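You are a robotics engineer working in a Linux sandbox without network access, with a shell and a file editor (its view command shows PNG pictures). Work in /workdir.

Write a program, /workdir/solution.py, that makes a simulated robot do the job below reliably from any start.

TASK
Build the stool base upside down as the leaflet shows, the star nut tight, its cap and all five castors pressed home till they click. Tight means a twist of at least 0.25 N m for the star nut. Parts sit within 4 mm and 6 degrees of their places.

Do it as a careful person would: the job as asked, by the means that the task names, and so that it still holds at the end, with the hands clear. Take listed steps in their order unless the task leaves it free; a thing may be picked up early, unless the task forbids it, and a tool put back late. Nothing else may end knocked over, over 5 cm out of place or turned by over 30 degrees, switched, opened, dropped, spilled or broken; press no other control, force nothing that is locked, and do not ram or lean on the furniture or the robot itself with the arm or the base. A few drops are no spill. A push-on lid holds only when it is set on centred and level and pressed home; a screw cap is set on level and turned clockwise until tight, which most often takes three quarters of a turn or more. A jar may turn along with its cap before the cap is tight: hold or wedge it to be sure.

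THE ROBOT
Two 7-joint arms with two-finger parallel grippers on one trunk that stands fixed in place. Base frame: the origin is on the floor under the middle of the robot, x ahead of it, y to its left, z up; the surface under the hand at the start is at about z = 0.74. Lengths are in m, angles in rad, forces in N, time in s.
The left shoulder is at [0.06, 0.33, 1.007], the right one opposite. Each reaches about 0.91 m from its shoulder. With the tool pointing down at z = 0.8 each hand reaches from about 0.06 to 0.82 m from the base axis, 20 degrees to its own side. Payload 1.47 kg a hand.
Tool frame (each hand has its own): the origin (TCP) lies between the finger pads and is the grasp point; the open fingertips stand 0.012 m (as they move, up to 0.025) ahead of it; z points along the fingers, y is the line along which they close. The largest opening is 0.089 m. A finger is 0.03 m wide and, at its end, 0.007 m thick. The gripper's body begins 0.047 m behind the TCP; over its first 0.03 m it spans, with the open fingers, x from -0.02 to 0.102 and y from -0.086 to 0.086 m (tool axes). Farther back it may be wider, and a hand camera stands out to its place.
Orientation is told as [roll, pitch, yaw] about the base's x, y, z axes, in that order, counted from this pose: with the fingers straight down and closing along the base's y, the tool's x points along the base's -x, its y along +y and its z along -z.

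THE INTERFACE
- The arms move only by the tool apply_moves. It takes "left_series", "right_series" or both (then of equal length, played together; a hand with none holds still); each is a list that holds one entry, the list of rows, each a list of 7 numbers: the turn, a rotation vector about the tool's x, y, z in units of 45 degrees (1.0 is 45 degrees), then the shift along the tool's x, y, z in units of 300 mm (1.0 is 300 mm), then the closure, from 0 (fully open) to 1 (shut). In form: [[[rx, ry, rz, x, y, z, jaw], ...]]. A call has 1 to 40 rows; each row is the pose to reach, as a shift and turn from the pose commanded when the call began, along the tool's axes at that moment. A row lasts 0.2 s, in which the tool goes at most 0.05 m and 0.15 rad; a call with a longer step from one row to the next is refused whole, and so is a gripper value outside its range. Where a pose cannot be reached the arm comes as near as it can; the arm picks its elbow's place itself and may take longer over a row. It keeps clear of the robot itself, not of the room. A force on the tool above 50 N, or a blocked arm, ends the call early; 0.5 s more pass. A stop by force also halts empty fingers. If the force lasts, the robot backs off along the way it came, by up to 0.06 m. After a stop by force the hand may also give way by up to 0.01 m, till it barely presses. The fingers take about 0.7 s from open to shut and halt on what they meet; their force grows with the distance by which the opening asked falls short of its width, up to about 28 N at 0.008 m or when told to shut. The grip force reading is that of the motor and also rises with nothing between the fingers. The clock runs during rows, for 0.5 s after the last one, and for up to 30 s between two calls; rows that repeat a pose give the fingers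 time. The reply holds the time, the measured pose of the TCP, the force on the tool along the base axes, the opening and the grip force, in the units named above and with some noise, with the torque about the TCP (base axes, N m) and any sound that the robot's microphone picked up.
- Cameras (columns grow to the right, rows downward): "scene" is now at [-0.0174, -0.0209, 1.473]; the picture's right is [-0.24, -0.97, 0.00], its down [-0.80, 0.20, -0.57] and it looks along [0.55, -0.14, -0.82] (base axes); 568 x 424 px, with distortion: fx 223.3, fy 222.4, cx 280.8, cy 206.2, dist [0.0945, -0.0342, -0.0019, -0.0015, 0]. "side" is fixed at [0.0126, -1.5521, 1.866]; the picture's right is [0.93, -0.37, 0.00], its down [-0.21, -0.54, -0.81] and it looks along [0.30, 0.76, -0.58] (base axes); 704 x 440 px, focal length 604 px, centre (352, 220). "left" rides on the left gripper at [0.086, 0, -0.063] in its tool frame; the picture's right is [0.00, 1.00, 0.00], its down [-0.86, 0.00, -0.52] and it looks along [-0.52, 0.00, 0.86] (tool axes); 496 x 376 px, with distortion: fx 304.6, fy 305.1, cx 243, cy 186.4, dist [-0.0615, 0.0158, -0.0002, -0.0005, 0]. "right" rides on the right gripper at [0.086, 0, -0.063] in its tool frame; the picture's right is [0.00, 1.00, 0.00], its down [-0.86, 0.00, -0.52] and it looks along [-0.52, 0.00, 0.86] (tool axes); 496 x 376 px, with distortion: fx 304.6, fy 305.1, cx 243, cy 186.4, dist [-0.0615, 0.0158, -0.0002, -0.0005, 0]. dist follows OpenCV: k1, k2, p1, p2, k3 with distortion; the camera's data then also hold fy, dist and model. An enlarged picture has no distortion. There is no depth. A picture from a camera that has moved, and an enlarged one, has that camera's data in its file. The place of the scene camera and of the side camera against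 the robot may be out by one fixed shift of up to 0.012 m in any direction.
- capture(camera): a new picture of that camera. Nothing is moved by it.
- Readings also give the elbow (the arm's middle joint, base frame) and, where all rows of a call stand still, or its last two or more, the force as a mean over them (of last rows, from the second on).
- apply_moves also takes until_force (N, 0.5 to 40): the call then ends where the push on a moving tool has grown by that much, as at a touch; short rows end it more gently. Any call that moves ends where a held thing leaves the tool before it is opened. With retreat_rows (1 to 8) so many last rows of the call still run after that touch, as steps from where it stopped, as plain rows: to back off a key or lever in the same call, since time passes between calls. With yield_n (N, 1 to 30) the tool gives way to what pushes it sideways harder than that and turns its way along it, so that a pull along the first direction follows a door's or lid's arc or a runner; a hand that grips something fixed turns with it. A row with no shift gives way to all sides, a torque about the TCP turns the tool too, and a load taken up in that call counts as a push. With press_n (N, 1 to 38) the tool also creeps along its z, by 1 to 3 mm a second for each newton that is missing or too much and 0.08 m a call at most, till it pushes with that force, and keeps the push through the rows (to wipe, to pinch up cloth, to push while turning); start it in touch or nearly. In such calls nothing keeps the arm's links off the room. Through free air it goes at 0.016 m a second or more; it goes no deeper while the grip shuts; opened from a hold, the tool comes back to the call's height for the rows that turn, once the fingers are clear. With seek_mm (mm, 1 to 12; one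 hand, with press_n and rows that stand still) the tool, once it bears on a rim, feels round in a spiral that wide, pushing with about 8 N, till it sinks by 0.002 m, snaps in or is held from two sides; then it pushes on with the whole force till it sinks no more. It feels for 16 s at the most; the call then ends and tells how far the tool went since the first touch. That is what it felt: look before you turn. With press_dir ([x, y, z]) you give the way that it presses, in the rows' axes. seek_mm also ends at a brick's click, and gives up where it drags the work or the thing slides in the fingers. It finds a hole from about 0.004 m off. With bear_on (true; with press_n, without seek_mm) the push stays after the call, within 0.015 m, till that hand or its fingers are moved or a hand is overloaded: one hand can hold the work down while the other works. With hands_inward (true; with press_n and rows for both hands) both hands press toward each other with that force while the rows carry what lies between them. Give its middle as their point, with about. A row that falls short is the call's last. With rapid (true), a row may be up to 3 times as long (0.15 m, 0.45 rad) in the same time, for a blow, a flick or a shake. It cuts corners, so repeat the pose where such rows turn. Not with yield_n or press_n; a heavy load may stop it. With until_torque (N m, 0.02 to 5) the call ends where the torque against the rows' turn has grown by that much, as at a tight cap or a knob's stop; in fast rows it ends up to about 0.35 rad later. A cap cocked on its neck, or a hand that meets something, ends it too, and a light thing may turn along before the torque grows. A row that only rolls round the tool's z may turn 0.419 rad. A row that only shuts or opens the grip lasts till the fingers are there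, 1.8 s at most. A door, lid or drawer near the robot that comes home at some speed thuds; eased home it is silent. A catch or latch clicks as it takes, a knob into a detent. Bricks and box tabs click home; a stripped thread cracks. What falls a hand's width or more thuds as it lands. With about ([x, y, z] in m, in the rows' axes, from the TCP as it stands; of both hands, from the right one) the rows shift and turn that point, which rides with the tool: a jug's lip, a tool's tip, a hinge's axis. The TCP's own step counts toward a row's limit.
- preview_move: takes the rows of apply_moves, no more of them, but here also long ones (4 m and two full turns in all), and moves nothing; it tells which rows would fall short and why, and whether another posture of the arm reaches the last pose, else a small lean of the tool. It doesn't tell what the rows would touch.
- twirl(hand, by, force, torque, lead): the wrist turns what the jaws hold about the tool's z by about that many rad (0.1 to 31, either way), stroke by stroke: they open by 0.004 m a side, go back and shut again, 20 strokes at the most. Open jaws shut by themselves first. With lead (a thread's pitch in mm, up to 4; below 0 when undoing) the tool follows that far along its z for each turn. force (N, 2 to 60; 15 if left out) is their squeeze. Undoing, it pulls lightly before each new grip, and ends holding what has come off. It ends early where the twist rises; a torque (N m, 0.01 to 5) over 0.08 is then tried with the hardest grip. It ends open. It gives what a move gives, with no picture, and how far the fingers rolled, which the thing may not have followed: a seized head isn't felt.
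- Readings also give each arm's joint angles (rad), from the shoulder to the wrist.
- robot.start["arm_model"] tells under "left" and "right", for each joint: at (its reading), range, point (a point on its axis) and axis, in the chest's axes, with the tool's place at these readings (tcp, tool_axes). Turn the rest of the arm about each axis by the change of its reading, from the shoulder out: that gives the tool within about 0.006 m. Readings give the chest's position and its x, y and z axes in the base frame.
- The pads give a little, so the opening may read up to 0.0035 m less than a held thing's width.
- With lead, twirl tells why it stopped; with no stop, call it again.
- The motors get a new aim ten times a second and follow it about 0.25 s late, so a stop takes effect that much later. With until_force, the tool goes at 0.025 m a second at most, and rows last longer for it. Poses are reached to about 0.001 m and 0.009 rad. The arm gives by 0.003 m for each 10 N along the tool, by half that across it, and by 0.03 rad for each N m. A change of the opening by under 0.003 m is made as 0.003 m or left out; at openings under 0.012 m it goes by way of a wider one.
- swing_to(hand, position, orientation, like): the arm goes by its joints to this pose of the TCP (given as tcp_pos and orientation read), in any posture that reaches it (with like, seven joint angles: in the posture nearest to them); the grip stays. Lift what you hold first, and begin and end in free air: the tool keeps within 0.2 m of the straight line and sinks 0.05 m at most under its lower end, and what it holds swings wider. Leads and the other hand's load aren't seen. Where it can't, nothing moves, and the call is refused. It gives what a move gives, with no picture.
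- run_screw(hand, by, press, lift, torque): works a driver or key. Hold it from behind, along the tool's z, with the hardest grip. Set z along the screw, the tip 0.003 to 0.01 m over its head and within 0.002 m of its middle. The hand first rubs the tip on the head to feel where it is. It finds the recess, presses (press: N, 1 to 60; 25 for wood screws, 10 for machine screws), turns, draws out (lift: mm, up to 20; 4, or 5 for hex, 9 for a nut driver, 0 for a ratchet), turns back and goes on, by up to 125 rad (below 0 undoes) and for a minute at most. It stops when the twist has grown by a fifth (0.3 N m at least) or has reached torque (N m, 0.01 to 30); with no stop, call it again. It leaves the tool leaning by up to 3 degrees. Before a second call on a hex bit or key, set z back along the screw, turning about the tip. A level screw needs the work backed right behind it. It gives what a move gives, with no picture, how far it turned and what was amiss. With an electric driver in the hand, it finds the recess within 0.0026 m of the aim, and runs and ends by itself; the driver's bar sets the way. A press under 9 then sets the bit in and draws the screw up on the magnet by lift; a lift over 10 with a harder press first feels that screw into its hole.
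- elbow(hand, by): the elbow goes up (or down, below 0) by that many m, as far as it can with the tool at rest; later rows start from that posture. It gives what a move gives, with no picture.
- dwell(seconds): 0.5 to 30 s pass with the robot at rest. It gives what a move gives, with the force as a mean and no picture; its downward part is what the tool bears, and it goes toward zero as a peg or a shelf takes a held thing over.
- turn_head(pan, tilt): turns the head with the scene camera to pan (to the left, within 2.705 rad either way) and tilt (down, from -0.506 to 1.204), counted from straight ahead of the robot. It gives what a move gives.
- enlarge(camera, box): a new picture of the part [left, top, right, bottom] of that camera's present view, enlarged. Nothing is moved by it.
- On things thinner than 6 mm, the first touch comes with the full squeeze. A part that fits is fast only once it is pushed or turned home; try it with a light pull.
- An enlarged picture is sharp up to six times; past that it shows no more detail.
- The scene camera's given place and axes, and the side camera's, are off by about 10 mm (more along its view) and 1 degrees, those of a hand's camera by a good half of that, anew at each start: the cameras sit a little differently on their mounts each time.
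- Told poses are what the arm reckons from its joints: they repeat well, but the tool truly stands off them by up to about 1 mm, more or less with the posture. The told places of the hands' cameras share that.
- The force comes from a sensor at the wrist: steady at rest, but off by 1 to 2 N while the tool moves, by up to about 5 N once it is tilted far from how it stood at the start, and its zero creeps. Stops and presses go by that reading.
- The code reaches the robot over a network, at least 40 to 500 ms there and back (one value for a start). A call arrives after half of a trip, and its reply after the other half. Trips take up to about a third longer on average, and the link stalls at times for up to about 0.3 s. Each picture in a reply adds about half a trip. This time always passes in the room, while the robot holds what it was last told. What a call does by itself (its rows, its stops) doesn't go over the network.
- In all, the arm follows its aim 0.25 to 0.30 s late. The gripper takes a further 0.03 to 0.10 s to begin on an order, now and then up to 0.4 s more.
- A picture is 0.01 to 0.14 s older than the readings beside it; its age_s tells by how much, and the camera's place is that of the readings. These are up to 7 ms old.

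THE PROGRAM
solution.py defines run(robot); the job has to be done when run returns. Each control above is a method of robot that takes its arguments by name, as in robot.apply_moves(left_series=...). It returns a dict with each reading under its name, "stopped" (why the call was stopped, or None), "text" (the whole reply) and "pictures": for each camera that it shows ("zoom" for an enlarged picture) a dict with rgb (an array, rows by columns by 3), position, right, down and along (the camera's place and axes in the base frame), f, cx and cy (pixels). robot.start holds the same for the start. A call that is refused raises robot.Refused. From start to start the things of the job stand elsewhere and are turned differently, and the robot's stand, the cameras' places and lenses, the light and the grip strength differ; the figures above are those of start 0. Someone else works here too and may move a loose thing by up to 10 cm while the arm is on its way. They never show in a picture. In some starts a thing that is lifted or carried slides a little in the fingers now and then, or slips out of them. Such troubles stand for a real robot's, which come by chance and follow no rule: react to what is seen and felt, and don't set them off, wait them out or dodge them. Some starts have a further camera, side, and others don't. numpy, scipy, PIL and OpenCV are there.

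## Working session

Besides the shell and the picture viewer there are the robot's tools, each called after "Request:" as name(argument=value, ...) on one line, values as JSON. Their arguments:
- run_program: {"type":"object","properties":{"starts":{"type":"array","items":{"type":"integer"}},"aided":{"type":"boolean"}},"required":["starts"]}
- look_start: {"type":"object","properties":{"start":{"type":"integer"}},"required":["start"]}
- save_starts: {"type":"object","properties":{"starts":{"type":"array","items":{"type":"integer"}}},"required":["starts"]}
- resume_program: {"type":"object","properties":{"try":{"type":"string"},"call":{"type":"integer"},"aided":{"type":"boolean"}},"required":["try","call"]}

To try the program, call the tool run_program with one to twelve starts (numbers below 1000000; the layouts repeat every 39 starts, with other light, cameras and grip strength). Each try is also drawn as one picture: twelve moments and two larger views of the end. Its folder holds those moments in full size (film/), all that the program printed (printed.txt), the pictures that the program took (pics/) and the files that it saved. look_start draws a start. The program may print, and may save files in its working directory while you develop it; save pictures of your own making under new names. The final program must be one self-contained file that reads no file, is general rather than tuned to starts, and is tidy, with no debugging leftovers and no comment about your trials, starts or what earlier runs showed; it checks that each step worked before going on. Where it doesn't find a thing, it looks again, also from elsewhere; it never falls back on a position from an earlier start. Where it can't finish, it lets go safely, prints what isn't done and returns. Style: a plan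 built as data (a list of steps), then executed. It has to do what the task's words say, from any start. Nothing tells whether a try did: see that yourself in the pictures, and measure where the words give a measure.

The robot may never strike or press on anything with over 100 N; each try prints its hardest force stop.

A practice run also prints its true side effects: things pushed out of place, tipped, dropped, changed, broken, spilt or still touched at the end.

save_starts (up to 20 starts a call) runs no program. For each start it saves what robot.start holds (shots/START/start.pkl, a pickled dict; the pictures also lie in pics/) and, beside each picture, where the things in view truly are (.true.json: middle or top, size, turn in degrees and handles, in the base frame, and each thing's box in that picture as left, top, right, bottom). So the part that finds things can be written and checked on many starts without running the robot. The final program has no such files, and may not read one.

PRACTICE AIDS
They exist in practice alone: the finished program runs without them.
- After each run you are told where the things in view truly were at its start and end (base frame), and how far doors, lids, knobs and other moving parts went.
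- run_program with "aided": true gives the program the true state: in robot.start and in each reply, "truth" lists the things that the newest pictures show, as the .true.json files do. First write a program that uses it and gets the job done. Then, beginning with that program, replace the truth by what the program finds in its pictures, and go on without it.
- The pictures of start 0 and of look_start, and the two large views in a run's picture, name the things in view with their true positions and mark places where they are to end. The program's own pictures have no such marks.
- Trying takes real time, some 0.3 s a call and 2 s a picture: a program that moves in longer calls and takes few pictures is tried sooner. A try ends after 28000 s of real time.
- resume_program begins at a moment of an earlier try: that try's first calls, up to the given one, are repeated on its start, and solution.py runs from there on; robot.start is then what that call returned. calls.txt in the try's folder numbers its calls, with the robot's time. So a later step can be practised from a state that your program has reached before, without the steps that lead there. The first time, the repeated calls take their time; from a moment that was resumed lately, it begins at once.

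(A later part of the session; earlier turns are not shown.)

```bash
cd /workdir/dev; cat src/35_bench.py src/40_arms.py
```

```text
# ---------------------------------------------------------------------------------------------- bench

CELL = 2 * MM
GRID_ORIGIN = np.array([0.10, -0.90])
GRID = GRID_ORIGIN + CELL * np.stack(np.mgrid[:520, :830], -1)
UPRIGHT, UPSIDE_DOWN = np.eye(4), turn(X, np.pi)
LEG_YAWS = np.add.outer([0, 180], [-4, -2, 0, 2, 4]).ravel() * DEG
PEG_SEAT = 18.3 * MM        # how high the washer lies on its peg
ON_SIDE, ON_OTHER_SIDE = turn(X, 90 * DEG), turn(X, -90 * DEG)


@dataclass(eq=False)
class Kind:
    """A sort of thing: how it looks from above, and the ways it can rest on a level top."""
    name: str
    shape: Shape
    count: int
    colour: str
    patch: tuple            # length and width of its colour patch, in mm; one number for a disc
    patch_height: float
    rests: tuple = (UPRIGHT,)
    period: float = 360     # it looks the same after this turn about its z, in degrees (0: after any)
    loose: bool = True      # one of the job's parts, which the hands may move

    @property
    def middle(self):
        """The middle of its bulk: on the axis of a round thing, between the wheels of a castor."""
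        return self.shape.middle * ((0, 0, 0) if self.name == "castor" else (1, 1, 1) if self.period == 360 else Z)

    def resting(self, rest, x, y, level, yaw=0.0):
        """The pose in one of its rests, with its middle over x, y."""
        pose = turn(Z, yaw) @ rest
        middle = carry(pose, self.middle)
        return shift(x - middle[0], y - middle[1], level - carry(pose, self.shape.corners)[:, 2].min()) @ pose

    def yaws(self, rest, step):
        period = self.period if abs(rest[2, 2]) > 0.99 else 360
        return np.arange(0, max(period, 1), step) * DEG

    def any_way(self, pose):
        """Turns that cover the ways in which a thing may lean on something; a leg keeps the heading of this pose."""
        if self.name == "leg":
            return [turn(Z, heading(pose[:3, 0]) + yaw) @ turn(Y, pitch * DEG) @ turn(X, roll * DEG)
                    for yaw in LEG_YAWS[::2] for pitch in range(-24, 25, 8) for roll in range(0, 360, 20)]
        heights = np.linspace(1, -1, 130)
        around = np.sqrt(1 - heights ** 2) * np.exp(2.4j * np.arange(len(heights)))
        return [swing(Z, up) @ turn(Z, yaw) for up in np.column_stack([around.real, around.imag, heights])
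                for yaw in self.yaws(UPRIGHT, 18)]


KINDS = {kind.name: kind for kind in [
    Kind("leaflet", LEAFLET, 1, "grey", (80, 420), 0.0, loose=False),
    Kind("hub", HUB, 1, "grey", (112,), 0.038, period=72),
    Kind("plate", PLATE, 1, "grey", (106,), 0.005, (UPRIGHT, UPSIDE_DOWN), period=0),
    Kind("leg", LEG, 5, "dark", (172, 24), 0.026, (UPRIGHT, ON_SIDE, ON_OTHER_SIDE, UPSIDE_DOWN)),
    Kind("castor", CASTOR, 5, "grey", (48,), 0.040, (ON_SIDE, ON_OTHER_SIDE)),
    Kind("nut", NUT, 1, "red", (38,), 0.014, (UPRIGHT, UPSIDE_DOWN), period=72),
    Kind("washer", WASHER, 1, "yellow", (28,), 0.020, period=0),
    Kind("cap", CAP, 1, "yellow", (16,), 0.012, (UPRIGHT, UPSIDE_DOWN, ON_SIDE), period=0),
    Kind("block", BLOCK, 1, "wood", (210, 160), 0.028, loose=False),
    Kind("peg board", PEG_BOARD, 1, "wood", (190, 56), 0.008, loose=False)]}


@dataclass(eq=False)
class Thing:
    kind: Kind
    pose: np.ndarray
    score: float = np.inf       # how well it matched the pictures of the whole bench
    sure: bool = False          # its pose is known well enough to take hold of it
    place: np.ndarray = None    # its pose in the hub's frame, once it is fitted
    home: bool = False          # it is all the way down, tight or clicked

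    @property
    def name(self):
        return self.kind.name

    @property
    def free(self):
        return self.kind.loose and self.place is None

    @property
    def body(self):
        return self.kind.shape, self.pose

    @property
    def middle(self):
        return carry(self.pose, self.kind.middle)


def cells(points):
    """Grid indices of points."""
    index = np.round((np.asarray(points)[..., :2] - GRID_ORIGIN) / CELL).astype(int)
    return np.clip(index[..., 0], 0, GRID.shape[0] - 1), np.clip(index[..., 1], 0, GRID.shape[1] - 1)


def footprint(bodies, grow=0.0):
    mask = np.zeros(GRID.shape[:2], np.uint8)
    for shape, pose in bodies:
        for solid in shape.solids:
            cv2.fillConvexPoly(mask, cv2.convexHull(np.column_stack(cells(carry(pose, solid))[::-1])), 1)
    return grown(mask, round(grow / CELL)) > 0


def room_in(mask):
    """How far each cell lies from the nearest one outside the mask."""
    return cv2.distanceTransform(mask.astype(np.uint8), cv2.DIST_L2, 5) * CELL


def relief(bodies, level):
    """The height of the top of the bodies over each cell of the grid."""
    heights = np.full(GRID.shape[:2], level, np.float32)
    for shape, pose in bodies:
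        under = footprint([(shape, pose)])
        origins = carry(inv(pose), np.insert(GRID[under], 2, 2.0, 1))
        heights[under] = np.maximum(heights[under], 2.0 - shape.entry(origins, -pose[2:3, :3], -0.5 * MM))
    return heights


def evidence(views, colour, height, hidden_by=(), finger_margin=6):
    """For each cell, the share of the views that show this colour at its height; steep views count most."""
    votes, weights = np.zeros((2, *GRID.shape[:2]), np.float32)
    for view in views:
        pixels = view.project(np.dstack([GRID, np.broadcast_to(height, votes.shape)]))
        clear = ~(view.covered([view.fingers], finger_margin) | view.covered(hidden_by, 3 * MM * view.focal / 0.4))
        slant = length(GRID - view.pose[:2, 3]) / (view.pose[2, 3] - height)
        weight = sampled(clear.astype(np.float32), pixels) / (1 + slant ** 2) ** 3
        votes += weight * sampled(view.colours[colour].astype(np.float32), pixels)
        weights += weight
    return votes / (weights + 0.003)


def patch_kernel(patch, yaw):
    """Weights that answer with 1 to a patch of this size and heading that stands free."""
    half = np.array(patch) / 2
    span = int((length(half) + 12) * MM / CELL)
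    offsets = np.stack(np.mgrid[-span:span + 1, -span:span + 1], -1) * CELL / MM @ turn(Z, yaw)[:2, :2]
    outside = length(offsets) - half[0] if len(patch) == 1 else (np.abs(offsets) - half).max(-1)
    inner, ring = outside <= 0, (outside > 3) & (outside < 11)
    return (inner / inner.sum() - 0.7 * ring / ring.sum()).astype(np.float32)


def patches(votes, patch, count, allowed):
    """The places (x, y, heading, score) where the votes form such a patch, best first."""
    yaws = np.arange(0, 180, 3 if len(patch) == 2 else 180) * DEG
    scores, headings = np.full(votes.shape, -1, np.float32), np.zeros(votes.shape)
    for yaw in yaws:
        score = cv2.filter2D(votes, -1, patch_kernel(patch, yaw), borderType=cv2.BORDER_CONSTANT)
        headings[score > scores] = yaw
        scores = np.maximum(scores, score)
    scores[~allowed] = -1
    found = []
    while len(found) < count and scores.max() > 0.3:
        best = np.unravel_index(scores.argmax(), scores.shape)
        found.append((*GRID[best], headings[best], scores[best]))
        offsets = np.abs((GRID - GRID[best]) @ turn(Z, headings[best])[:2, :2]) / MM
        scores[(offsets[..., 0] < 0.85 * patch[0]) & (offsets[..., 1] < patch[-1])] = -1
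    return found


def learn_bench_hue(views, level):
    """The commonest hue in front of the robot."""
    pixels = np.stack(np.meshgrid(np.arange(0, views[0].size[0], 4), np.arange(0, views[0].size[1] * 2 // 3, 4)), -1)
    hues = []
    for view in views:
        ahead = (np.abs(view.on_plane(pixels, level)[..., :2] - [0.56, -0.08]) < [0.18, 0.45]).all(-1)
        hues.append(view.hue()[0][pixels[..., 1], pixels[..., 0]][ahead])
    hues = np.vstack(hues)
    hue = np.median(hues, 0)
    for radius in (0.1, 0.06, 0.04, 0.04):
        hue = hues[length(hues - hue) < radius].mean(0)
    return hue


def facing(views, point, count=3):
    """Those of the views that show a point best."""
    def slant(view):
        pixel = view.project(point)
        column, row = np.clip(pixel, 0, view.size - 1).astype(int)
        hidden = not view.shows(pixel, 12) or view.covered([view.fingers], 20)[row, column]
        return length(unit(point - view.pose[:3, 3])[:2]) + 0.5 * (not view.shows(pixel, 45)) + 10 * hidden

    ranked = sorted(views, key=slant)
    return ranked[:1] + [view for view in ranked[1:count] if slant(view) < 10]


class Bench:
    """The bench top and what is on it."""

    def __init__(self, level):
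        self.level = level
        self.top = np.ones(GRID.shape[:2], bool)
        self.things = []

    def all(self, name):
        return [thing for thing in self.things if thing.name == name]

    def fitted(self, name):
        return [thing for thing in self.assembly() if thing.name == name]

    @property
    def hub(self):
        return self.all("hub")[0]

    def assembly(self):
        """The hub and what is fitted to it."""
        return [thing for thing in self.things if thing.place is not None]

    def move_assembly(self, pose):
        for thing in self.assembly():
            thing.pose = pose @ thing.place

    def bodies(self, *but):
        return [thing.body for thing in self.things if thing not in but]

    def find_top(self, views, finger_margin):
        bare = evidence(views, "bench", self.level, finger_margin=finger_margin) > 0.4
        bare = cv2.morphologyEx(bare.astype(np.uint8), cv2.MORPH_OPEN, np.ones((5, 5), np.uint8))
        _, labels, stats, _ = cv2.connectedComponentsWithStats(bare)
        largest = np.argwhere(labels == 1 + stats[1:, cv2.CC_STAT_AREA].argmax())[:, ::-1].astype(np.int32)
        corners = cv2.boxPoints(cv2.minAreaRect(largest)).round().astype(np.int32)
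        self.top = cv2.fillConvexPoly(np.zeros_like(bare), corners, 1) > 0

    def find_leaflet(self, views, finger_margin):
        """The leaflet's foot is a long straight border with bare bench before it and none behind."""
        covered = 1 - evidence(views, "bench", self.level, finger_margin=finger_margin)
        span = int(0.24 / CELL)
        offsets = np.stack(np.mgrid[-span:span + 1, -span:span + 1], -1) * CELL
        best = (0.0, None)
        for yaw in np.arange(-30, 31, 1.5) * DEG:
            depth, side = (offsets @ turn(Z, yaw)[:2, :2]).transpose(2, 0, 1)
            foot = (depth > 0) & (depth < 0.03) & (np.abs(side) < 0.21)
            before = (depth > -0.02) & (depth < 0.02) & (np.abs(side) < 0.23) & ~foot
            scores = cv2.filter2D(covered, -1, (foot / foot.sum() - before / before.sum()).astype(np.float32))
            scores[~self.inside(0.05)] = 0
            if scores.max() > best[0]:
                x, y = GRID[np.unravel_index(scores.argmax(), scores.shape)]
                best = scores.max(), shift(x, y, self.level) @ turn(Z, yaw)
        return [Thing(KINDS["leaflet"], best[1])] if best[0] > 0.5 else []

    def supports(self, x, y, *but):
        """The levels on which a thing at x, y may rest: the bench, and whatever else lies there."""
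        near = [thing.body for thing in self.things if thing not in but and thing.name != "leaflet"
                and length(thing.middle[:2] - [x, y]) < thing.kind.shape.radius + 0.012]
        heights = relief(near, self.level)[length(GRID - [x, y]) < 0.012]
        top = np.percentile(heights, 70)
        return [self.level] + [top] * int(top > self.level + 2 * MM)

    def guesses(self, kind, x, y, *but, yaws=None):
        """Poses for a thing seen at x, y: in each of its rests, on each support."""
        levels = self.supports(x, y, *but) + [self.level + PEG_SEAT] * (kind.name == "washer")
        return [kind.resting(rest, x, y, level, yaw) for rest in kind.rests for level in levels
                for yaw in (kind.yaws(rest, 8) if yaws is None else yaws)]

    def find(self, kind, views, mirages=(), calibrated=True):
        """Adds the things of a kind that the views show, as many as are missing, but none at these mirages."""
        missing, margin = kind.count - len(self.all(kind.name)), 8 if calibrated else 25
        if missing < 1:
            return
        if kind.name == "leaflet":
            self.things += self.find_leaflet(views, margin)
            return
        known = [thing for thing in self.things if thing.kind.colour != "wood" or kind.colour == "wood"]
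        bright = kind.colour in ("red", "yellow")
        heights = relief([thing.body for thing in self.assembly() if bright], self.level) + kind.patch_height
        hidden_by = [thing.body for thing in known if not bright or thing.kind.colour == kind.colour]
        votes = evidence(views, kind.colour, heights, hidden_by, margin)
        allowed = self.inside(0.004) & ~footprint([thing.body for thing in mirages if thing.kind is kind])
        found = []
        for x, y, yaw, score in patches(votes, kind.patch, missing + 2 * kind.loose, allowed):
            if not kind.loose:
                found.append(Thing(kind, kind.resting(UPRIGHT, x, y, self.level, yaw), score))
                continue
            yaws = yaw + LEG_YAWS if kind.name == "leg" else None
            near = facing(views, np.array([x, y, heights[cells([x, y])]]), 3 if calibrated else 1)
            pose, agreement = locate(alone(kind.shape), self.guesses(kind, x, y, yaws=yaws), near,
                                     0.012 if calibrated else 0.04, RESTING if calibrated else LEVEL,
                                     [thing.body for thing in known])
            score += agreement * (3 if kind.name == "hub" else 1) - 0.25
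            found.append(Thing(kind, pose, score, sure=kind.name == "leg" and agreement > 0.55 and score > 1.0))
            debug("found", kind.name, found[-1].middle.round(4), round(score, 2), round(agreement, 2), round(tilt_of(pose) / DEG))
        for thing in sorted(found, key=lambda thing: -thing.score):
            rivals = [other for other in self.all(kind.name) if length(other.middle - thing.middle) < 0.03]
            if thing.score > 0.4 and not rivals and len(self.all(kind.name)) < kind.count:
                self.things.append(thing)

    def inside(self, margin):
        """The cells that lie this far inside the edge of the bench top."""
        return room_in(self.top) > margin


def calibrate(views, poses, level):
    """The mount error of a camera, and the hub's true pose, from the poses in which its views show the hub."""
    marks = np.array([[0, 0, 38], [50, 0, 38], [-50, 0, 38], [0, 50, 38], [0, -50, 38]]) * MM
    seen = [carry(inv(view.pose) @ pose, marks) for view, pose in zip(views, poses)]

    def unpack(values):
        return nudged(np.eye(4), values[:6]), shift(*values[6:9]) @ turn(Z, values[9])

    def misses(values):
        error, hub = unpack(values)
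        rows = []
        for view, points in zip(views, seen):
            miss = carry(inv(view.told @ error) @ hub, marks) - points
            distance, ray = length(points[0]), unit(points[0])
            rows.append((miss - 0.7 * np.outer(miss @ ray, ray)).ravel() / (0.15 * MM + 0.001 * distance))
        return np.concatenate(rows + [values[:3] / 0.012, values[3:6] / (1.2 * DEG), [(values[8] - level) / 0.004]])

    start = np.concatenate([np.zeros(6), poses[-1][:3, 3], [heading(poses[-1][:3, 0])]])
    values = least_squares(misses, start, loss="soft_l1", x_scale=0.01).x
    worst = np.sqrt((misses(values)[:-7].reshape(len(views), -1) ** 2).mean(1))
    return *unpack(values), worst


# ----------------------------------------------------------------------------------------------- arms

FINGERS_DOWN = turn(Y, np.pi)
EASY_POSTURE = np.array([0.5, 0.3, -0.15, 1.5, 0.0, 1.2, 0.0])
POSTURE_WEIGHT = np.array([0.0, 0.0, 1.0, 0.0, 0.25, 0.0, 0.0])


class Chain:
    """The joints of one arm; works on many postures at once."""

    def __init__(self, start, hand):
        model = start["arm_model"][hand]
        chest = frame(start["chest position"], *np.array(start["chest axes"]))
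        self.zero = np.array(model["at"])
        self.low, self.high = np.array(model["range"]).T
        self.points = carry(chest, model["point"])
        self.axes = unit(np.array(model["axis"]) @ chest[:3, :3].T)
        self.tool = chest @ frame(model["tcp"], *np.array(model["tool_axes"]))
        self.tool[:3, :3] = Rotation.from_matrix(self.tool[:3, :3]).as_matrix()

    def forward(self, joints):
        """Tool poses, and a point and the direction of each joint's axis."""
        poses = np.tile(np.eye(4), (len(joints), 1, 1))
        points, axes = [], []
        for point, axis, angles in zip(self.points, self.axes, (joints - self.zero).T):
            points.append(poses[:, :3, :3] @ point + poses[:, :3, 3])
            axes.append(poses[:, :3, :3] @ axis)
            link = np.tile(np.eye(4), (len(joints), 1, 1))
            link[:, :3, :3] = Rotation.from_rotvec(angles[:, None] * axis).as_matrix()
            link[:, :3, 3] = point - link[:, :3, :3] @ point
            poses = poses @ link
        return poses @ self.tool, np.stack(points, 1), np.stack(axes, 1)

    def links(self, joints):
        """Points along the forearm and the wrist in each posture."""
        _, points, _ = self.forward(joints)
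        shares = np.linspace(0, 1, 5)[:, None]
        return np.concatenate([points[:, None, a] * (1 - shares) + points[:, None, b] * shares
                               for a, b in ((3, 5), (5, 6))], 1)

    def descend(self, goals, joints, rounds, margin):
        """Damped least squares from the given postures; tells which of them arrive."""
        for k in range(rounds + 1):
            poses, points, axes = self.forward(joints)
            error = np.hstack([goals[:, :3, 3] - poses[:, :3, 3],
                               0.25 * rotvec(goals[:, :3, :3] @ poses[:, :3, :3].transpose(0, 2, 1))])
            if k == rounds:
                return joints, length(error) < 1.5 * MM
            jacobian = np.concatenate([np.cross(axes, poses[:, None, :3, 3] - points), 0.25 * axes], 2)
            ease = 0.3 * POSTURE_WEIGHT * (EASY_POSTURE - joints) * (k < rounds - 5)
            error -= np.einsum("nji,nj->ni", jacobian, ease)
            square = jacobian.transpose(0, 2, 1) @ jacobian + 4e-4 * np.eye(6)
            step = ease + (jacobian @ np.linalg.solve(square, error[..., None]))[..., 0]
            step *= np.minimum(1, 0.6 / (np.abs(step).max(1, keepdims=True) + 1e-9))
            joints = np.clip(joints + step, self.low + margin, self.high - margin)

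    def solve(self, goals):
        """The easiest posture for each goal, and its strain (infinite where it is out of reach)."""
        goals = np.asarray(goals)
        seeds = np.tile(EASY_POSTURE, (3 * len(goals), 1))
        seeds[:, 6] = np.tile([-2.1, 0.0, 2.1], len(goals))
        joints, arrived = self.descend(np.repeat(goals, 3, 0), seeds, 24, 0.12)
        strain = np.where(arrived, self.strain(joints), np.inf).reshape(-1, 3)
        best = np.arange(len(goals)), strain.argmin(1)
        return joints.reshape(-1, 3, 7)[best], strain[best]

    def strain(self, joints):
        """Grows near the ends of the joints' ranges, with a stretched elbow and with a twisted arm."""
        room = np.minimum(joints - self.low, self.high - joints)
        cramped = (np.clip(1 - room / 0.5, 0, 1) ** 2).sum(1)
        stretched = np.clip(1 - (joints[:, 3] - 0.4) / 0.6, 0, 2) ** 2
        return cramped + 2 * stretched + 0.3 * (POSTURE_WEIGHT * (joints - EASY_POSTURE) ** 2).sum(1)
```

```bash
cd /workdir/dev; cat src/45_hands.py
```

```text
WIDEST = 0.0889
CRUISE = 0.105      # a hand and its load cross the bench at least this high over it


@lru_cache(maxsize=None)
def hand_points(gap_mm):
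    """Points on the fingers at this opening, and on the rest of the hand, in the tool's frame."""
    solids = finger_solids(gap_mm * MM)
    fingers = Shape(solids[:2] + solids[3:5]).skin(3.5 * MM)
    return fingers, np.vstack([Shape([solids[2], solids[5]]).skin(8 * MM), Shape(HAND_SOLIDS).skin(14 * MM)])


@lru_cache(maxsize=None)
def skin_of(shape):
    return shape.skin(5 * MM)


def tool_at(position, yaw, lean=0.0):
    """A tool pose with the camera on the side of yaw; lean tips the fingers from straight down toward that side."""
    return shift(*position) @ turn(Z, yaw + np.pi) @ FINGERS_DOWN @ turn(Y, lean)


def camera_on(point, distance, yaw, lean):
    """The tool pose that aims its camera at a point."""
    tool = tool_at([0, 0, 0], yaw, lean)
    camera = tool @ CAMERA_MOUNT
    return shift(*np.asarray(point) - distance * camera[:3, 2] - camera[:3, 3]) @ tool


class Terrain:
    """Heights over the bench, as they are and spread sideways, for telling what a hand would meet."""
    SPREADS = (0, 2, 4, 6, 10, 24, 64)

    def __init__(self, bench, *but, extra=()):
        heights = relief([*bench.bodies(*but), *extra], bench.level)
        for leaflet in bench.all("leaflet"):
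            heights[GRID[..., 0] > carry(leaflet.pose, LEAFLET.corners)[:, 0].max()] = 2.0
        self.maps = {spread: grown(heights, spread * MM / CELL) if spread < 20 else
                     cv2.dilate(heights, np.ones((spread + 1,) * 2, np.uint8)) for spread in self.SPREADS}

    def headroom(self, poses, points, spreads):
        """For each spread and pose, how high the lowest of the points is over the terrain."""
        poses = np.asarray(poses, np.float32)
        moved = points.astype(np.float32) @ poses[:, :3, :3].transpose(0, 2, 1) + poses[:, None, :3, 3]
        index = cells(moved)
        return np.array([(moved[..., 2] - self.maps[spread][index]).min(1) for spread in spreads])

    def crowding(self, poses, gaps):
        """A cost for the hand in each pose, with its fingers at all these openings; infinite where it collides."""
        fingers, rest = (np.vstack(points) for points in zip(*(hand_points(round(gap / MM)) for gap in gaps)))
        tight = self.headroom(poses, fingers, (2, 4, 6, 10)) < 0.7 * MM
        near = self.headroom(poses, rest, (4, 10, 24))
        cost = np.array([2.0, 0.6, 0.25]) @ tight[1:] + 0.8 * (near[1] < 8 * MM) + 0.2 * (near[2] < 12 * MM)
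        return np.where(tight[0] | (near[0] < 4 * MM), np.inf, cost)

    def arm_clear(self, chain, joints):
        """Whether forearm and wrist stay off the terrain in each posture."""
        links = chain.links(joints)
        return (links[..., 2] - 0.06 > self.maps[64][cells(links)]).all(1)


class Arm:
    """One arm with its gripper and camera."""

    def __init__(self, robot, name, readings):
        self.robot, self.name, self.readings = robot, name, readings
        self.side = 1 if name == "left" else -1
        self.chain, self.lens = Chain(robot.start, name), Lens()
        self.pose = self.told_pose()
        self.jaw = 0.0
        self.sounds = ""
        self.load, self.hold = None, None       # the thing in the fingers, and its pose in the tool's frame
        self.rest = tool_at([0.28, 0.56 * self.side, 1.06], 0.3 * self.side, 20 * DEG)

    def read(self, key):
        return np.array(self.readings[f"{self.name}_{key}"])

    @property
    def gap(self):
        return float(self.read("finger_gap"))

    def told_pose(self):
        pose = shift(*self.read("tcp_pos"))
        pose[:3, :3] = Rotation.from_euler("xyz", self.read("orientation")).as_matrix()
        return pose @ FINGERS_DOWN

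    def ask(self, control, **arguments):
        try:
            reply = getattr(self.robot, control)(**arguments)
        except self.robot.Refused as refusal:
            raise Trouble(f"the robot refused {control}: {refusal}") from refusal
        self.sounds += str(reply.get("heard") or "")
        return reply

    def now_at(self, pose):
        self.pose = pose
        if self.load:
            self.load.pose = pose @ self.hold

    def call(self, control, goal=None, **arguments):
        """Runs a control that moves.  The pose asked for is kept as the tool's pose if the tool got there."""
        reply = self.ask(control, **arguments)
        self.readings.update(reply)
        told = self.told_pose()
        miss = np.ones(6) if goal is None or reply["stopped"] else difference(goal, told)
        self.now_at(goal if length(miss[:3]) < 1.3 * MM and length(miss[3:]) < 0.015 else told)
        debug_call(self, control, arguments, reply)
        if self.load and self.jaw == 1 and self.gap < 5 * MM:
            name, self.load = self.load.name, None
            raise Trouble(f"the {name} slipped out of the fingers")
        return reply

    def move(self, goal, stride=0.04, settle=1, **options):
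        """A straight move, at so many metres a row."""
        step = difference(self.pose, goal)
        count = int(np.clip(np.ceil(max(length(step[:3]) / stride, length(step[3:]) / 0.12)), 1, 40 - settle))
        scale = np.concatenate([step[3:] / (45 * DEG), step[:3] / 0.3])
        rows = [[*(scale * min(k / count, 1)).tolist(), self.jaw] for k in range(1, count + settle + 1)]
        return self.call("apply_moves", goal, **{f"{self.name}_series": [rows]}, **options)

    def glide(self, goal, stride=0.04, settle=1):
        """A straight move through free air."""
        for _ in range(2):
            stopped = self.move(goal, stride, settle)["stopped"]
            if stopped:
                break
            if apart(self.pose, goal) < 4 * MM:
                return
        raise Trouble(f"the {self.name} hand did not get where it was sent ({stopped or 'out of reach'})")

    def set_gap(self, gap):
        self.jaw = float(np.clip(1 - gap / WIDEST, 0, 1))
        return self.move(self.pose)

    def open_wide(self):
        if self.gap < WIDEST - 4 * MM:
            self.set_gap(WIDEST)

    def press(self, force, rows, **options):
        """Pushes straight down with this force."""
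        return self.move(self.pose, settle=rows, press_n=force, press_dir=(-self.pose[2, :3]).tolist(), **options)

    @property
    def clicked(self):
        return "click" in self.sounds or "snap" in self.sounds

    def look(self, point=None, radius=0.0):
        """A picture, enlarged about a point so that it still shows a radius round it."""
        start = self.robot.start["pictures"][self.name]
        size = np.array(start["rgb"].shape[1::-1], float)
        corner, extent = np.zeros(2), size
        if point is not None:
            local = carry(inv(self.pose @ CAMERA_MOUNT @ self.lens.error), point)
            depth = max(local[2], 0.03)
            extent = size * np.clip(2 * start["f"] * radius / depth / size[1], 0.25, 1)
            corner = np.clip([start["cx"], start["cy"]] + start["f"] * local[:2] / depth - extent / 2, 0, size - extent)
        reply = self.ask("enlarge", camera=self.name, box=np.concatenate([corner, corner + extent]).round().tolist())
        view = View(reply["pictures"]["zoom"], self.lens, self.gap)
        debug_look(self, view, reply)
        self.now_at(view.tool)
        return view

    def bulk(self):
        """Points on the hand and its load, in the tool's frame."""
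        points = list(hand_points(round(self.gap / MM / 4) * 4))
        return np.vstack(points + ([carry(self.hold, skin_of(self.load.kind.shape))] if self.load else []))

    def reach(self, goals, terrain, rise=0.0):
        """The posture and the strain for each goal, which the hand is to leave again straight upward."""
        goals = np.asarray(goals)
        joints, strain = self.chain.solve(goals)
        strain[~terrain.arm_clear(self.chain, joints)] = np.inf
        if rise:
            above, arrived = self.chain.descend(shift(z=rise) @ goals, joints, 10, 0.08)
            strain = np.where(arrived, np.maximum(strain, self.chain.strain(above)), np.inf)
        return joints, strain

    def swing(self, goal, joints):
        angles = Rotation.from_matrix((goal @ FINGERS_DOWN)[:3, :3]).as_euler("xyz")
        reply = self.call("swing_to", None, hand=self.name, position=goal[:3, 3].tolist(),
                          orientation=angles.tolist(), like=joints.tolist())
        if reply["stopped"] or apart(self.pose, goal) > 6 * MM:
            raise Trouble(f"the {self.name} arm did not swing through ({reply['stopped']})")

    def travel(self, goal, bench, terrain):
        """Up, across by the joints and down to a goal, on a way that keeps off the terrain."""
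        points = self.bulk()
        now = self.read("joint angles")[None]
        end, strain = self.chain.solve([goal])
        if np.isinf(strain[0]):
            raise Trouble(f"the {self.name} hand cannot reach its goal")
        detours = [[]] + [[tool_at([0.42, y * self.side, 1.08], yaw)] for y in (0.3, 0.1) for yaw in (0.0, 1.6, -1.6)]
        for detour, extra in itertools.product(detours, (0.0, 0.04, 0.09)):
            first, last = (lifted(pose, max(0.0, bench.level + CRUISE + extra - carry(pose, points)[:, 2].min()))
                           for pose in (self.pose, goal))
            ends, arrived = self.chain.descend(np.array([first, last]), np.vstack([now, end]), 10, 0.0)
            stops = [ends[0], *(self.chain.solve([pose])[0][0] for pose in detour), ends[1]]
            way = np.vstack([np.linspace(a, b, 30) for a, b in zip(stops[:-1], stops[1:])])
            room = terrain.headroom(self.chain.forward(way)[0], points, (24,))[0]
            least = min(0.012, room[0] - 0.002, room[-1] - 0.002)
            if arrived.all() and room.min() > least and terrain.arm_clear(self.chain, way[2:-2]).all():
                if apart(first, self.pose) > 2 * MM:
                    self.glide(first, 0.03, 0)
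                for pose, joints in zip(detour + [last], stops[1:]):
                    self.swing(pose, joints)
                if apart(goal, self.pose) > 3 * MM:
                    self.glide(goal, 0.03)
                return
        raise Trouble(f"no free way for the {self.name} hand")
```

```bash
cd /workdir/dev; cat src/50_plan.py
```

```text
# ------------------------------------------------------------------------------------------- planning

SLOTS = [turn(Z, 72 * DEG * k) @ shift(0.120) for k in range(5)]
STACK = {"plate": 38 * MM, "washer": 51 * MM, "nut": 53.5 * MM, "cap": 68.5 * MM}
SOCKET = np.array([75, 0, 30]) * MM
STEM_ROOT = np.array([17, 0, -31]) * MM
# The point with which each part enters the assembly, and how far it then sinks.
MOUTH = {"leg": np.array([-80, 0, 7]) * MM, "castor": np.array([17, 0, -53]) * MM, **dict.fromkeys(STACK, np.zeros(3))}
ENTRY = {"leg": 31 * MM, "castor": 22 * MM, **{name: 76 * MM - height for name, height in STACK.items()}}
TURNING_HAND = Shape([drum(112, 0, 420)])       # the space that a hand sweeps as it turns the nut
WASHER_DROP = 6 * MM        # the fingertips reach under the washer, so it is let go this high over its seat


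def spun_like(place, pose, pivot):
    """A place, turned about the upright line through a pivot so that it heads like a pose."""
    return turned_at(place, turn(Z, rotvec(pose @ inv(place))[2]), carry(place, pivot))


def places_for(name, bench):
    """The poses, in the hub's frame, that the next part of a kind may take."""
    fitted = bench.fitted(name)
    if name == "leg":
        return [slot for slot in SLOTS if all(apart(slot, leg.place) > 0.05 for leg in fitted)]
    if name == "castor":
        sockets = [carry(leg.place, SOCKET) for leg in bench.all("leg")]
        return [shift(*socket) @ turn(Z, yaw) @ shift(*-STEM_ROOT) for socket in sockets
                for yaw in np.arange(0, 360, 20) * DEG
                if all(length(carry(castor.place, STEM_ROOT) - socket) > 0.05 for castor in fitted)]
    return [shift(z=STACK[name]) @ turn(Z, yaw) for yaw in np.arange(0, 360, 20) * DEG]


def home_place(thing):
    """The place of a fitted part once it is all the way down."""
    name, mouth = thing.name, MOUTH[thing.name]
    height = {"leg": 0.0, "castor": SOCKET[2] - STEM_ROOT[2], **STACK}[name] + mouth[2]
    return lifted(thing.place, height - carry(thing.place, mouth)[2])


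def pinches(thing):
    """Ways to pinch a thing, in its frame and in mm: middle, closing line, width, points of contact, cost."""
    def patch(u, us, v, vs):
        return np.array([a * u + b * v for a in us for b in vs])

    name, up = thing.name, thing.pose[2, :3]
    if name == "leg":
        along = np.arange(-14, 15, 4)
        return [([x, 0, 27 - 0.1 * (x + 15)], Y, 29 - 0.063 * x, patch(X, along, Z, range(-8, 6, 2)), abs(x + 20) / 50)
                for x in (-40, -28, -15, 0, 15, 30, 42)]
    if name == "castor":
        found = [([0, 0, 0], Y, 47, patch(X, range(-12, 13, 4), Z, range(-12, 13, 4)), 0.2)] * int(abs(up[1]) < 0.7)
        for angle in np.arange(0, 180, 15) * DEG:
            line = turn(Y, angle)[:3, 0]
            for offset in (0, 8 * np.sign(up[1])):
                found.append(([0, offset, 0], line, 51, patch(Y, np.arange(-21, 22, 3) - offset, X, [0]),
                              0.02 * abs(offset)))
        return found
    width, low, high = {"hub": (10, 50, 75), "plate": (40, 3, 13), "washer": (30, 0, 2), "nut": (42, 6, 14),
                        "cap": (18, 0, 11)}[name]
    contact = patch(Z, np.linspace(low - high, high - low, 9) / 2, X, [0])
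    if name == "nut":
        return [(turn(Z, a)[:3, 0] * 1.1 + [0, 0, 10], turn(Z, a)[:3, 0], width,
                 patch(Z, range(-4, 5), turn(Z, a)[:3, 1], [-9, 9]), 0.0) for a in np.arange(0, 360, 72) * DEG]
    level = heading(np.cross(up, Z)) if abs(up[2]) < 0.99 else 0.0
    return [([0, 0, (low + high) / 2], turn(Z, level + a)[:3, 0], width, contact, 0.0)
            for a in np.arange(0, 180, 20) * DEG]


@dataclass
class Grasp:
    tool: np.ndarray        # the tool's pose in the thing's frame
    width: float
    opening: float
    cost: float
    roll: float = 0.0       # the hand comes turned this far about a leg's length; the leg turns as the fingers close

    @property
    def approach(self):
        return turned_at(self.tool, turn(X, self.roll), [0, 0, 0.022])


def grasps(thing, terrain):
    """The grasps of a thing that are clear of it and of all else, as the hand comes straight down."""
    found, up = [], thing.pose[2, :3]
    own = Terrain(Bench(0.0))
    own.maps[0] = relief([thing.body], 0.0)
    for middle, line, width, contact, cost in pinches(thing):
        roll = abs(line @ up)
        if roll > 0.25:
            continue
        down = unit(line * (line @ up) - up)
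        if thing.kind.period < 360 and abs(up[2]) > 0.7:
            down = -np.sign(up[2]) * Z
        group = []
        for sign, lean in itertools.product((1, -1), (0, 15, -15, 30, -30, 45, -45, 55, -55)):
            axes = frame(np.multiply(middle, MM), np.cross(sign * line, down), sign * line, down) @ turn(Y, lean * DEG)
            local = contact @ axes[:3, :3]
            options = []
            for depth, side in itertools.product((0, 2, 3.5, 5, 8, 12, 17), (0, 6, -6, 12, -12) if lean else (0,)):
                held = ((local[:, 2] < depth - 0.5) & (np.abs(local[:, 0] + side) < 14.5)).mean()
                if held > (0.2 if thing.name == "washer" else 0.35) and depth < local[:, 2].max() + 7:
                    tool = axes @ shift(-side * MM, 0, depth * MM - finger_reach(width * MM))
                    options.append((cost + 2 * (1 - held) + 0.02 * abs(side) + 0.4 / (depth + 1) + 3 * roll, tool))
            group += options
        if not group:
            continue
        costs, tools = np.array([cost for cost, _ in group]), np.array([tool for _, tool in group])
        best, openings = np.full(len(group), np.inf), np.zeros(len(group))
        for spare, extra in ((14, 0.0), (7, 0.5)):
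            gaps = (width + 5) * MM, (width + spare) * MM
            fingers = np.vstack([points for gap in gaps for points in hand_points(round(gap / MM))])
            crowding = extra + terrain.crowding(thing.pose @ tools, gaps)
            crowding[own.headroom(thing.pose @ tools, fingers, (0,))[0] < 0.5 * MM] = np.inf
            openings[crowding < best] = gaps[1]
            best = np.minimum(best, crowding)
        taken = set()
        for k in np.argsort(costs + best):
            key = tuple(tools[k][:3, :3].round(2).ravel())
            if np.isfinite(best[k]) and key not in taken:
                taken.add(key)
                found.append(Grasp(tools[k], width * MM, openings[k], costs[k] + best[k]))
    return found


def rolled(options, leg, terrain):
    """Grasps for a leg that lies too far off for the hand to stand square over it."""
    found = [replace(grasp, opening=grasp.width + 26 * MM, roll=roll * DEG, cost=grasp.cost + abs(roll) / 8)
             for grasp in options for roll in (10, -10, 17, -17, 24, -24)]
    return [grasp for grasp in found
            if np.isfinite(terrain.crowding([leg.pose @ grasp.approach], (grasp.width + 5 * MM, grasp.opening))[0])]


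def lean_of(tools):
    """The angle between the fingers and straight down."""
    return np.arccos(np.clip(-tools[..., 2, 2], -1, 1))


def fitting_cost(name, grasp):
    """How ill a grasp suits the fitting of a part; infinite where it will not do."""
    lean = lean_of(grasp.tool)
    if name == "leg":
        return np.inf if lean > 35 * DEG or grasp.tool[0, 0] > 0 else 2 * lean
    if name == "castor":
        return np.inf if lean > 62 * DEG else 1.2 * lean + 3 * abs(grasp.tool[2, 1])
    return np.inf if lean > {"nut": 1, "cap": 17}.get(name, 32) * DEG else 3 * lean


@dataclass
class Transfer:
    arm: Arm
    thing: Thing
    grasp: Grasp
    goal: int       # index into the goals that were offered
    cost: float


def plan_transfer(arms, thing, goals, terrain, fitting, goal_costs=0.0):
    """The best hand, grasp and goal for taking a thing to one of some poses, or None."""
    if not len(goals):
        return None
    options = [replace(grasp, cost=grasp.cost + (fitting_cost(thing.name, grasp) if fitting else 0))
               for grasp in grasps(thing, terrain)]
    options = [grasp for grasp in options if np.isfinite(grasp.cost)]
    goals = shift(z=WASHER_DROP * (thing.name == "washer")) @ np.asarray(goals)
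    best = best_transfer(arms, thing, options, goals, goal_costs, terrain)
    if best is None and thing.name == "leg":
        return best_transfer(arms, thing, rolled(options, thing, terrain), goals, goal_costs, terrain)
    return best


def best_transfer(arms, thing, options, goals, goal_costs, terrain):
    best = None
    for arm in arms if options else []:
        picks = thing.pose @ np.array([grasp.approach for grasp in options])
        costs = arm.reach(picks, terrain, CRUISE)[1] + [grasp.cost for grasp in options] + 0.6 * lean_of(picks)
        pairs = []
        for k in np.argsort(costs)[:40]:
            places = goals @ options[k].tool
            usable = np.flatnonzero(lean_of(places) < 62 * DEG)
            if np.isinf(costs[k]) or not len(usable):
                continue
            gaps = options[k].width, options[k].width + 8 * MM
            total = costs[k] + (0.6 * lean_of(places) + goal_costs)[usable] + terrain.crowding(places[usable], gaps)
            pairs += [(cost, k, goal) for cost, goal in zip(total, usable) if np.isfinite(cost)]
        pairs.sort()
        for start in range(0, min(len(pairs), 600), 150):
            batch = pairs[start:start + 150]
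            if best and batch[0][0] >= best.cost:
                break
            strains = arm.reach([goals[goal] @ options[k].tool for _, k, goal in batch], terrain, CRUISE)[1]
            for (cost, k, goal), strain in zip(batch, strains):
                if cost + strain < (best.cost if best else np.inf):
                    best = Transfer(arm, thing, options[k], goal, cost + strain)
    return best


def plan_tightening(bench, arms):
    """The hand that is to turn the nut and the side of its camera; the leg that the other holds, and how."""
    hub, terrain = bench.hub.pose, Terrain(bench)
    holds = []
    for leg in bench.all("leg"):
        around = Terrain(bench, leg, extra=[(TURNING_HAND, hub)])
        holds += [(leg, grasp) for grasp in grasps(leg, around) if grasp.tool[0, 3] > 0.025]
    yaws = np.arange(0, 360, 30) * DEG
    choices = []
    for turner, holder in (arms, arms[::-1]) if holds else []:
        joints, strain = turner.reach([tool_at(hub[:3, 3] + 0.085 * Z, yaw) for yaw in yaws], terrain, 0.05)
        postures, costs = holder.reach([leg.pose @ grasp.tool for leg, grasp in holds], terrain, CRUISE)
        turning = turner.chain.links(joints)[strain.argmin()]
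        between = length(holder.chain.links(postures)[:, :, None] - turning).min((1, 2))
        costs += strain.min() + [grasp.cost + lean_of(grasp.tool) for _, grasp in holds] + 30 * np.clip(0.26 - between, 0, 1)
        choices.append((costs.min(), turner, yaws[strain.argmin()], *holds[costs.argmin()]))
        debug("tightening", turner.name, costs.min(), between[costs.argmin()], lean_of(choices[-1][-1].tool) / DEG)
    cost, *choice = min(choices, key=lambda item: item[0], default=(np.inf,))
    if np.isinf(cost):
        raise Trouble("there is no way to hold the base and turn the nut")
    return choice


def star_points():
    """Points along the finished base, in the hub's frame, and the room that each needs round it."""
    radii = np.array([60, 75, 90, 105, 120, 135, 150, 165, 180, 195])
    rooms = np.array([24, 36, 38, 38, 38, 30, 22, 20, 20, 22])
    points = np.vstack([[0, 0, 0], *fivefold([np.outer(radii, X)])])
    return points * MM, np.concatenate([[68], np.tile(rooms, 5)]) * MM


def in_the_way(bench, pose, hub_only=False):
    """The loose parts that lie where a base with its hub in this pose is to be built."""
    points, rooms = star_points()
    count = 1 if hub_only else None

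    def hinders(thing):
        if (room_in(~footprint([thing.body]))[cells(carry(pose, points[:count]))] < rooms[:count] - 5 * MM).any():
            return True
        hemmed_in = not hub_only and thing.name != "leg" and length((thing.middle - pose[:3, 3])[:2]) < 0.22
        return hemmed_in and not grasps(thing, Terrain(Bench(bench.level), extra=finished_base(pose)))

    return [thing for thing in bench.things if thing.free and hinders(thing)]


def choose_site(bench, arms):
    """Where to build: on the bench, within reach, off the fixtures, with the least to clear away."""
    points, rooms = star_points()
    hub = bench.hub.pose
    x, y, yaw = np.mgrid[0.34:0.70:0.01, -0.24:0.24:0.01, 0:72 * DEG:4 * DEG].reshape(3, -1)
    x, y, yaw = np.append(x, hub[0, 3]), np.append(y, hub[1, 3]), np.append(yaw, heading(hub[:3, 0]))
    spots = (x + 1j * y)[:, None] + np.exp(1j * yaw)[:, None] * (points[:, 0] + 1j * points[:, 1])
    index = cells(np.stack([spots.real, spots.imag], -1))
    cost = np.where(np.arange(len(x)) < len(x) - 1, 1.2, 0.0)
    cost += 100 * np.clip(0.03 - room_in(bench.top)[index].min(1), 0, 1) + 50 * (room_in(bench.top)[index].min(1) < 0.012)
    for arm in arms:
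        stretch = np.abs(spots - complex(*arm.chain.points[0, :2]))
        cost += 25 * np.clip(stretch[:, 0] - 0.57, 0, 1) + 10 * np.clip(0.3 - stretch.min(1), 0, 1)
    for thing in bench.things:
        if thing is bench.hub:
            continue
        spare = (room_in(~footprint([thing.body]))[index] - rooms).min(1)
        if thing.kind.loose:
            under_hub = room_in(~footprint([thing.body]))[index[0][:, 0], index[1][:, 0]] < rooms[0]
            cost += np.where(under_hub | (thing.name != "leg"), 1.0, 0.3) * (spare < 0)
        else:
            wanted = 0.05 if thing.name == "leaflet" else 0.01
            cost += 50 * (spare < -4 * MM) + 1.0 * np.clip(1 - spare / wanted, 0, 2)
    best = cost.argmin()
    debug("site", x[best], y[best], yaw[best] / DEG, cost[best], "stay", cost[-1])
    return hub if best == len(x) - 1 else shift(x[best], y[best], bench.level) @ turn(Z, yaw[best])


def finished_base(site):
    """The bodies of the hub, its legs and the plate as they will stand."""
    return [(HUB, site), (PLATE, lifted(site, STACK["plate"]))] + [(LEG, site @ slot) for slot in SLOTS]


def spare_places(bench, arms, thing, site):
    """Poses on the bench, roomy and within easy reach, in which a thing may be set aside; and their costs."""
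    kind = thing.kind
    taken = footprint(bench.bodies(thing)) | footprint(finished_base(site), 0.012)
    taken |= length(GRID - site[:2, 3]) < 0.15
    room = np.minimum(room_in(~taken), room_in(bench.top) + 0.02)
    shoulders = np.array([arm.chain.points[0, :2] for arm in arms])
    stretch = np.min([np.abs(length(GRID - shoulder) - 0.45) for shoulder in shoulders], 0)
    merit = np.minimum(room, kind.shape.radius + 0.05) - 0.5 * np.clip(stretch - 0.08, 0, 1)
    merit -= 0.03 * length(GRID - thing.middle[:2])
    merit[~bench.inside(0.04)] = -np.inf
    poses, costs = [], []
    for _ in range(14):
        best = np.unravel_index(merit.argmax(), merit.shape)
        spot = GRID[best]
        merit[length(GRID - spot) < 0.07] = -np.inf
        outward = unit(spot - shoulders[length(shoulders - spot).argmin()])
        for rest, yaw in itertools.product(kind.rests, np.arange(0, 360, 30) * DEG):
            pose = kind.resting(rest, *spot, bench.level, yaw)
            points = carry(pose, skin_of(kind.shape))
            spare = room[cells(points)].min()
            if spare > 0.008 and bench.inside(0.015)[cells(points)].all():
                upset = 0.0 if kind.name == "castor" else 4 * (1 - pose[2, 2])
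                poses.append(pose)
                costs.append(2.5 * max(1 - spare / 0.05, 0) + 12 * max(stretch[best] - 0.08, 0) + upset
                             + 0.8 * pose[:2, 2] @ outward + length(spot - thing.middle[:2]))
    return poses, np.array(costs)
```

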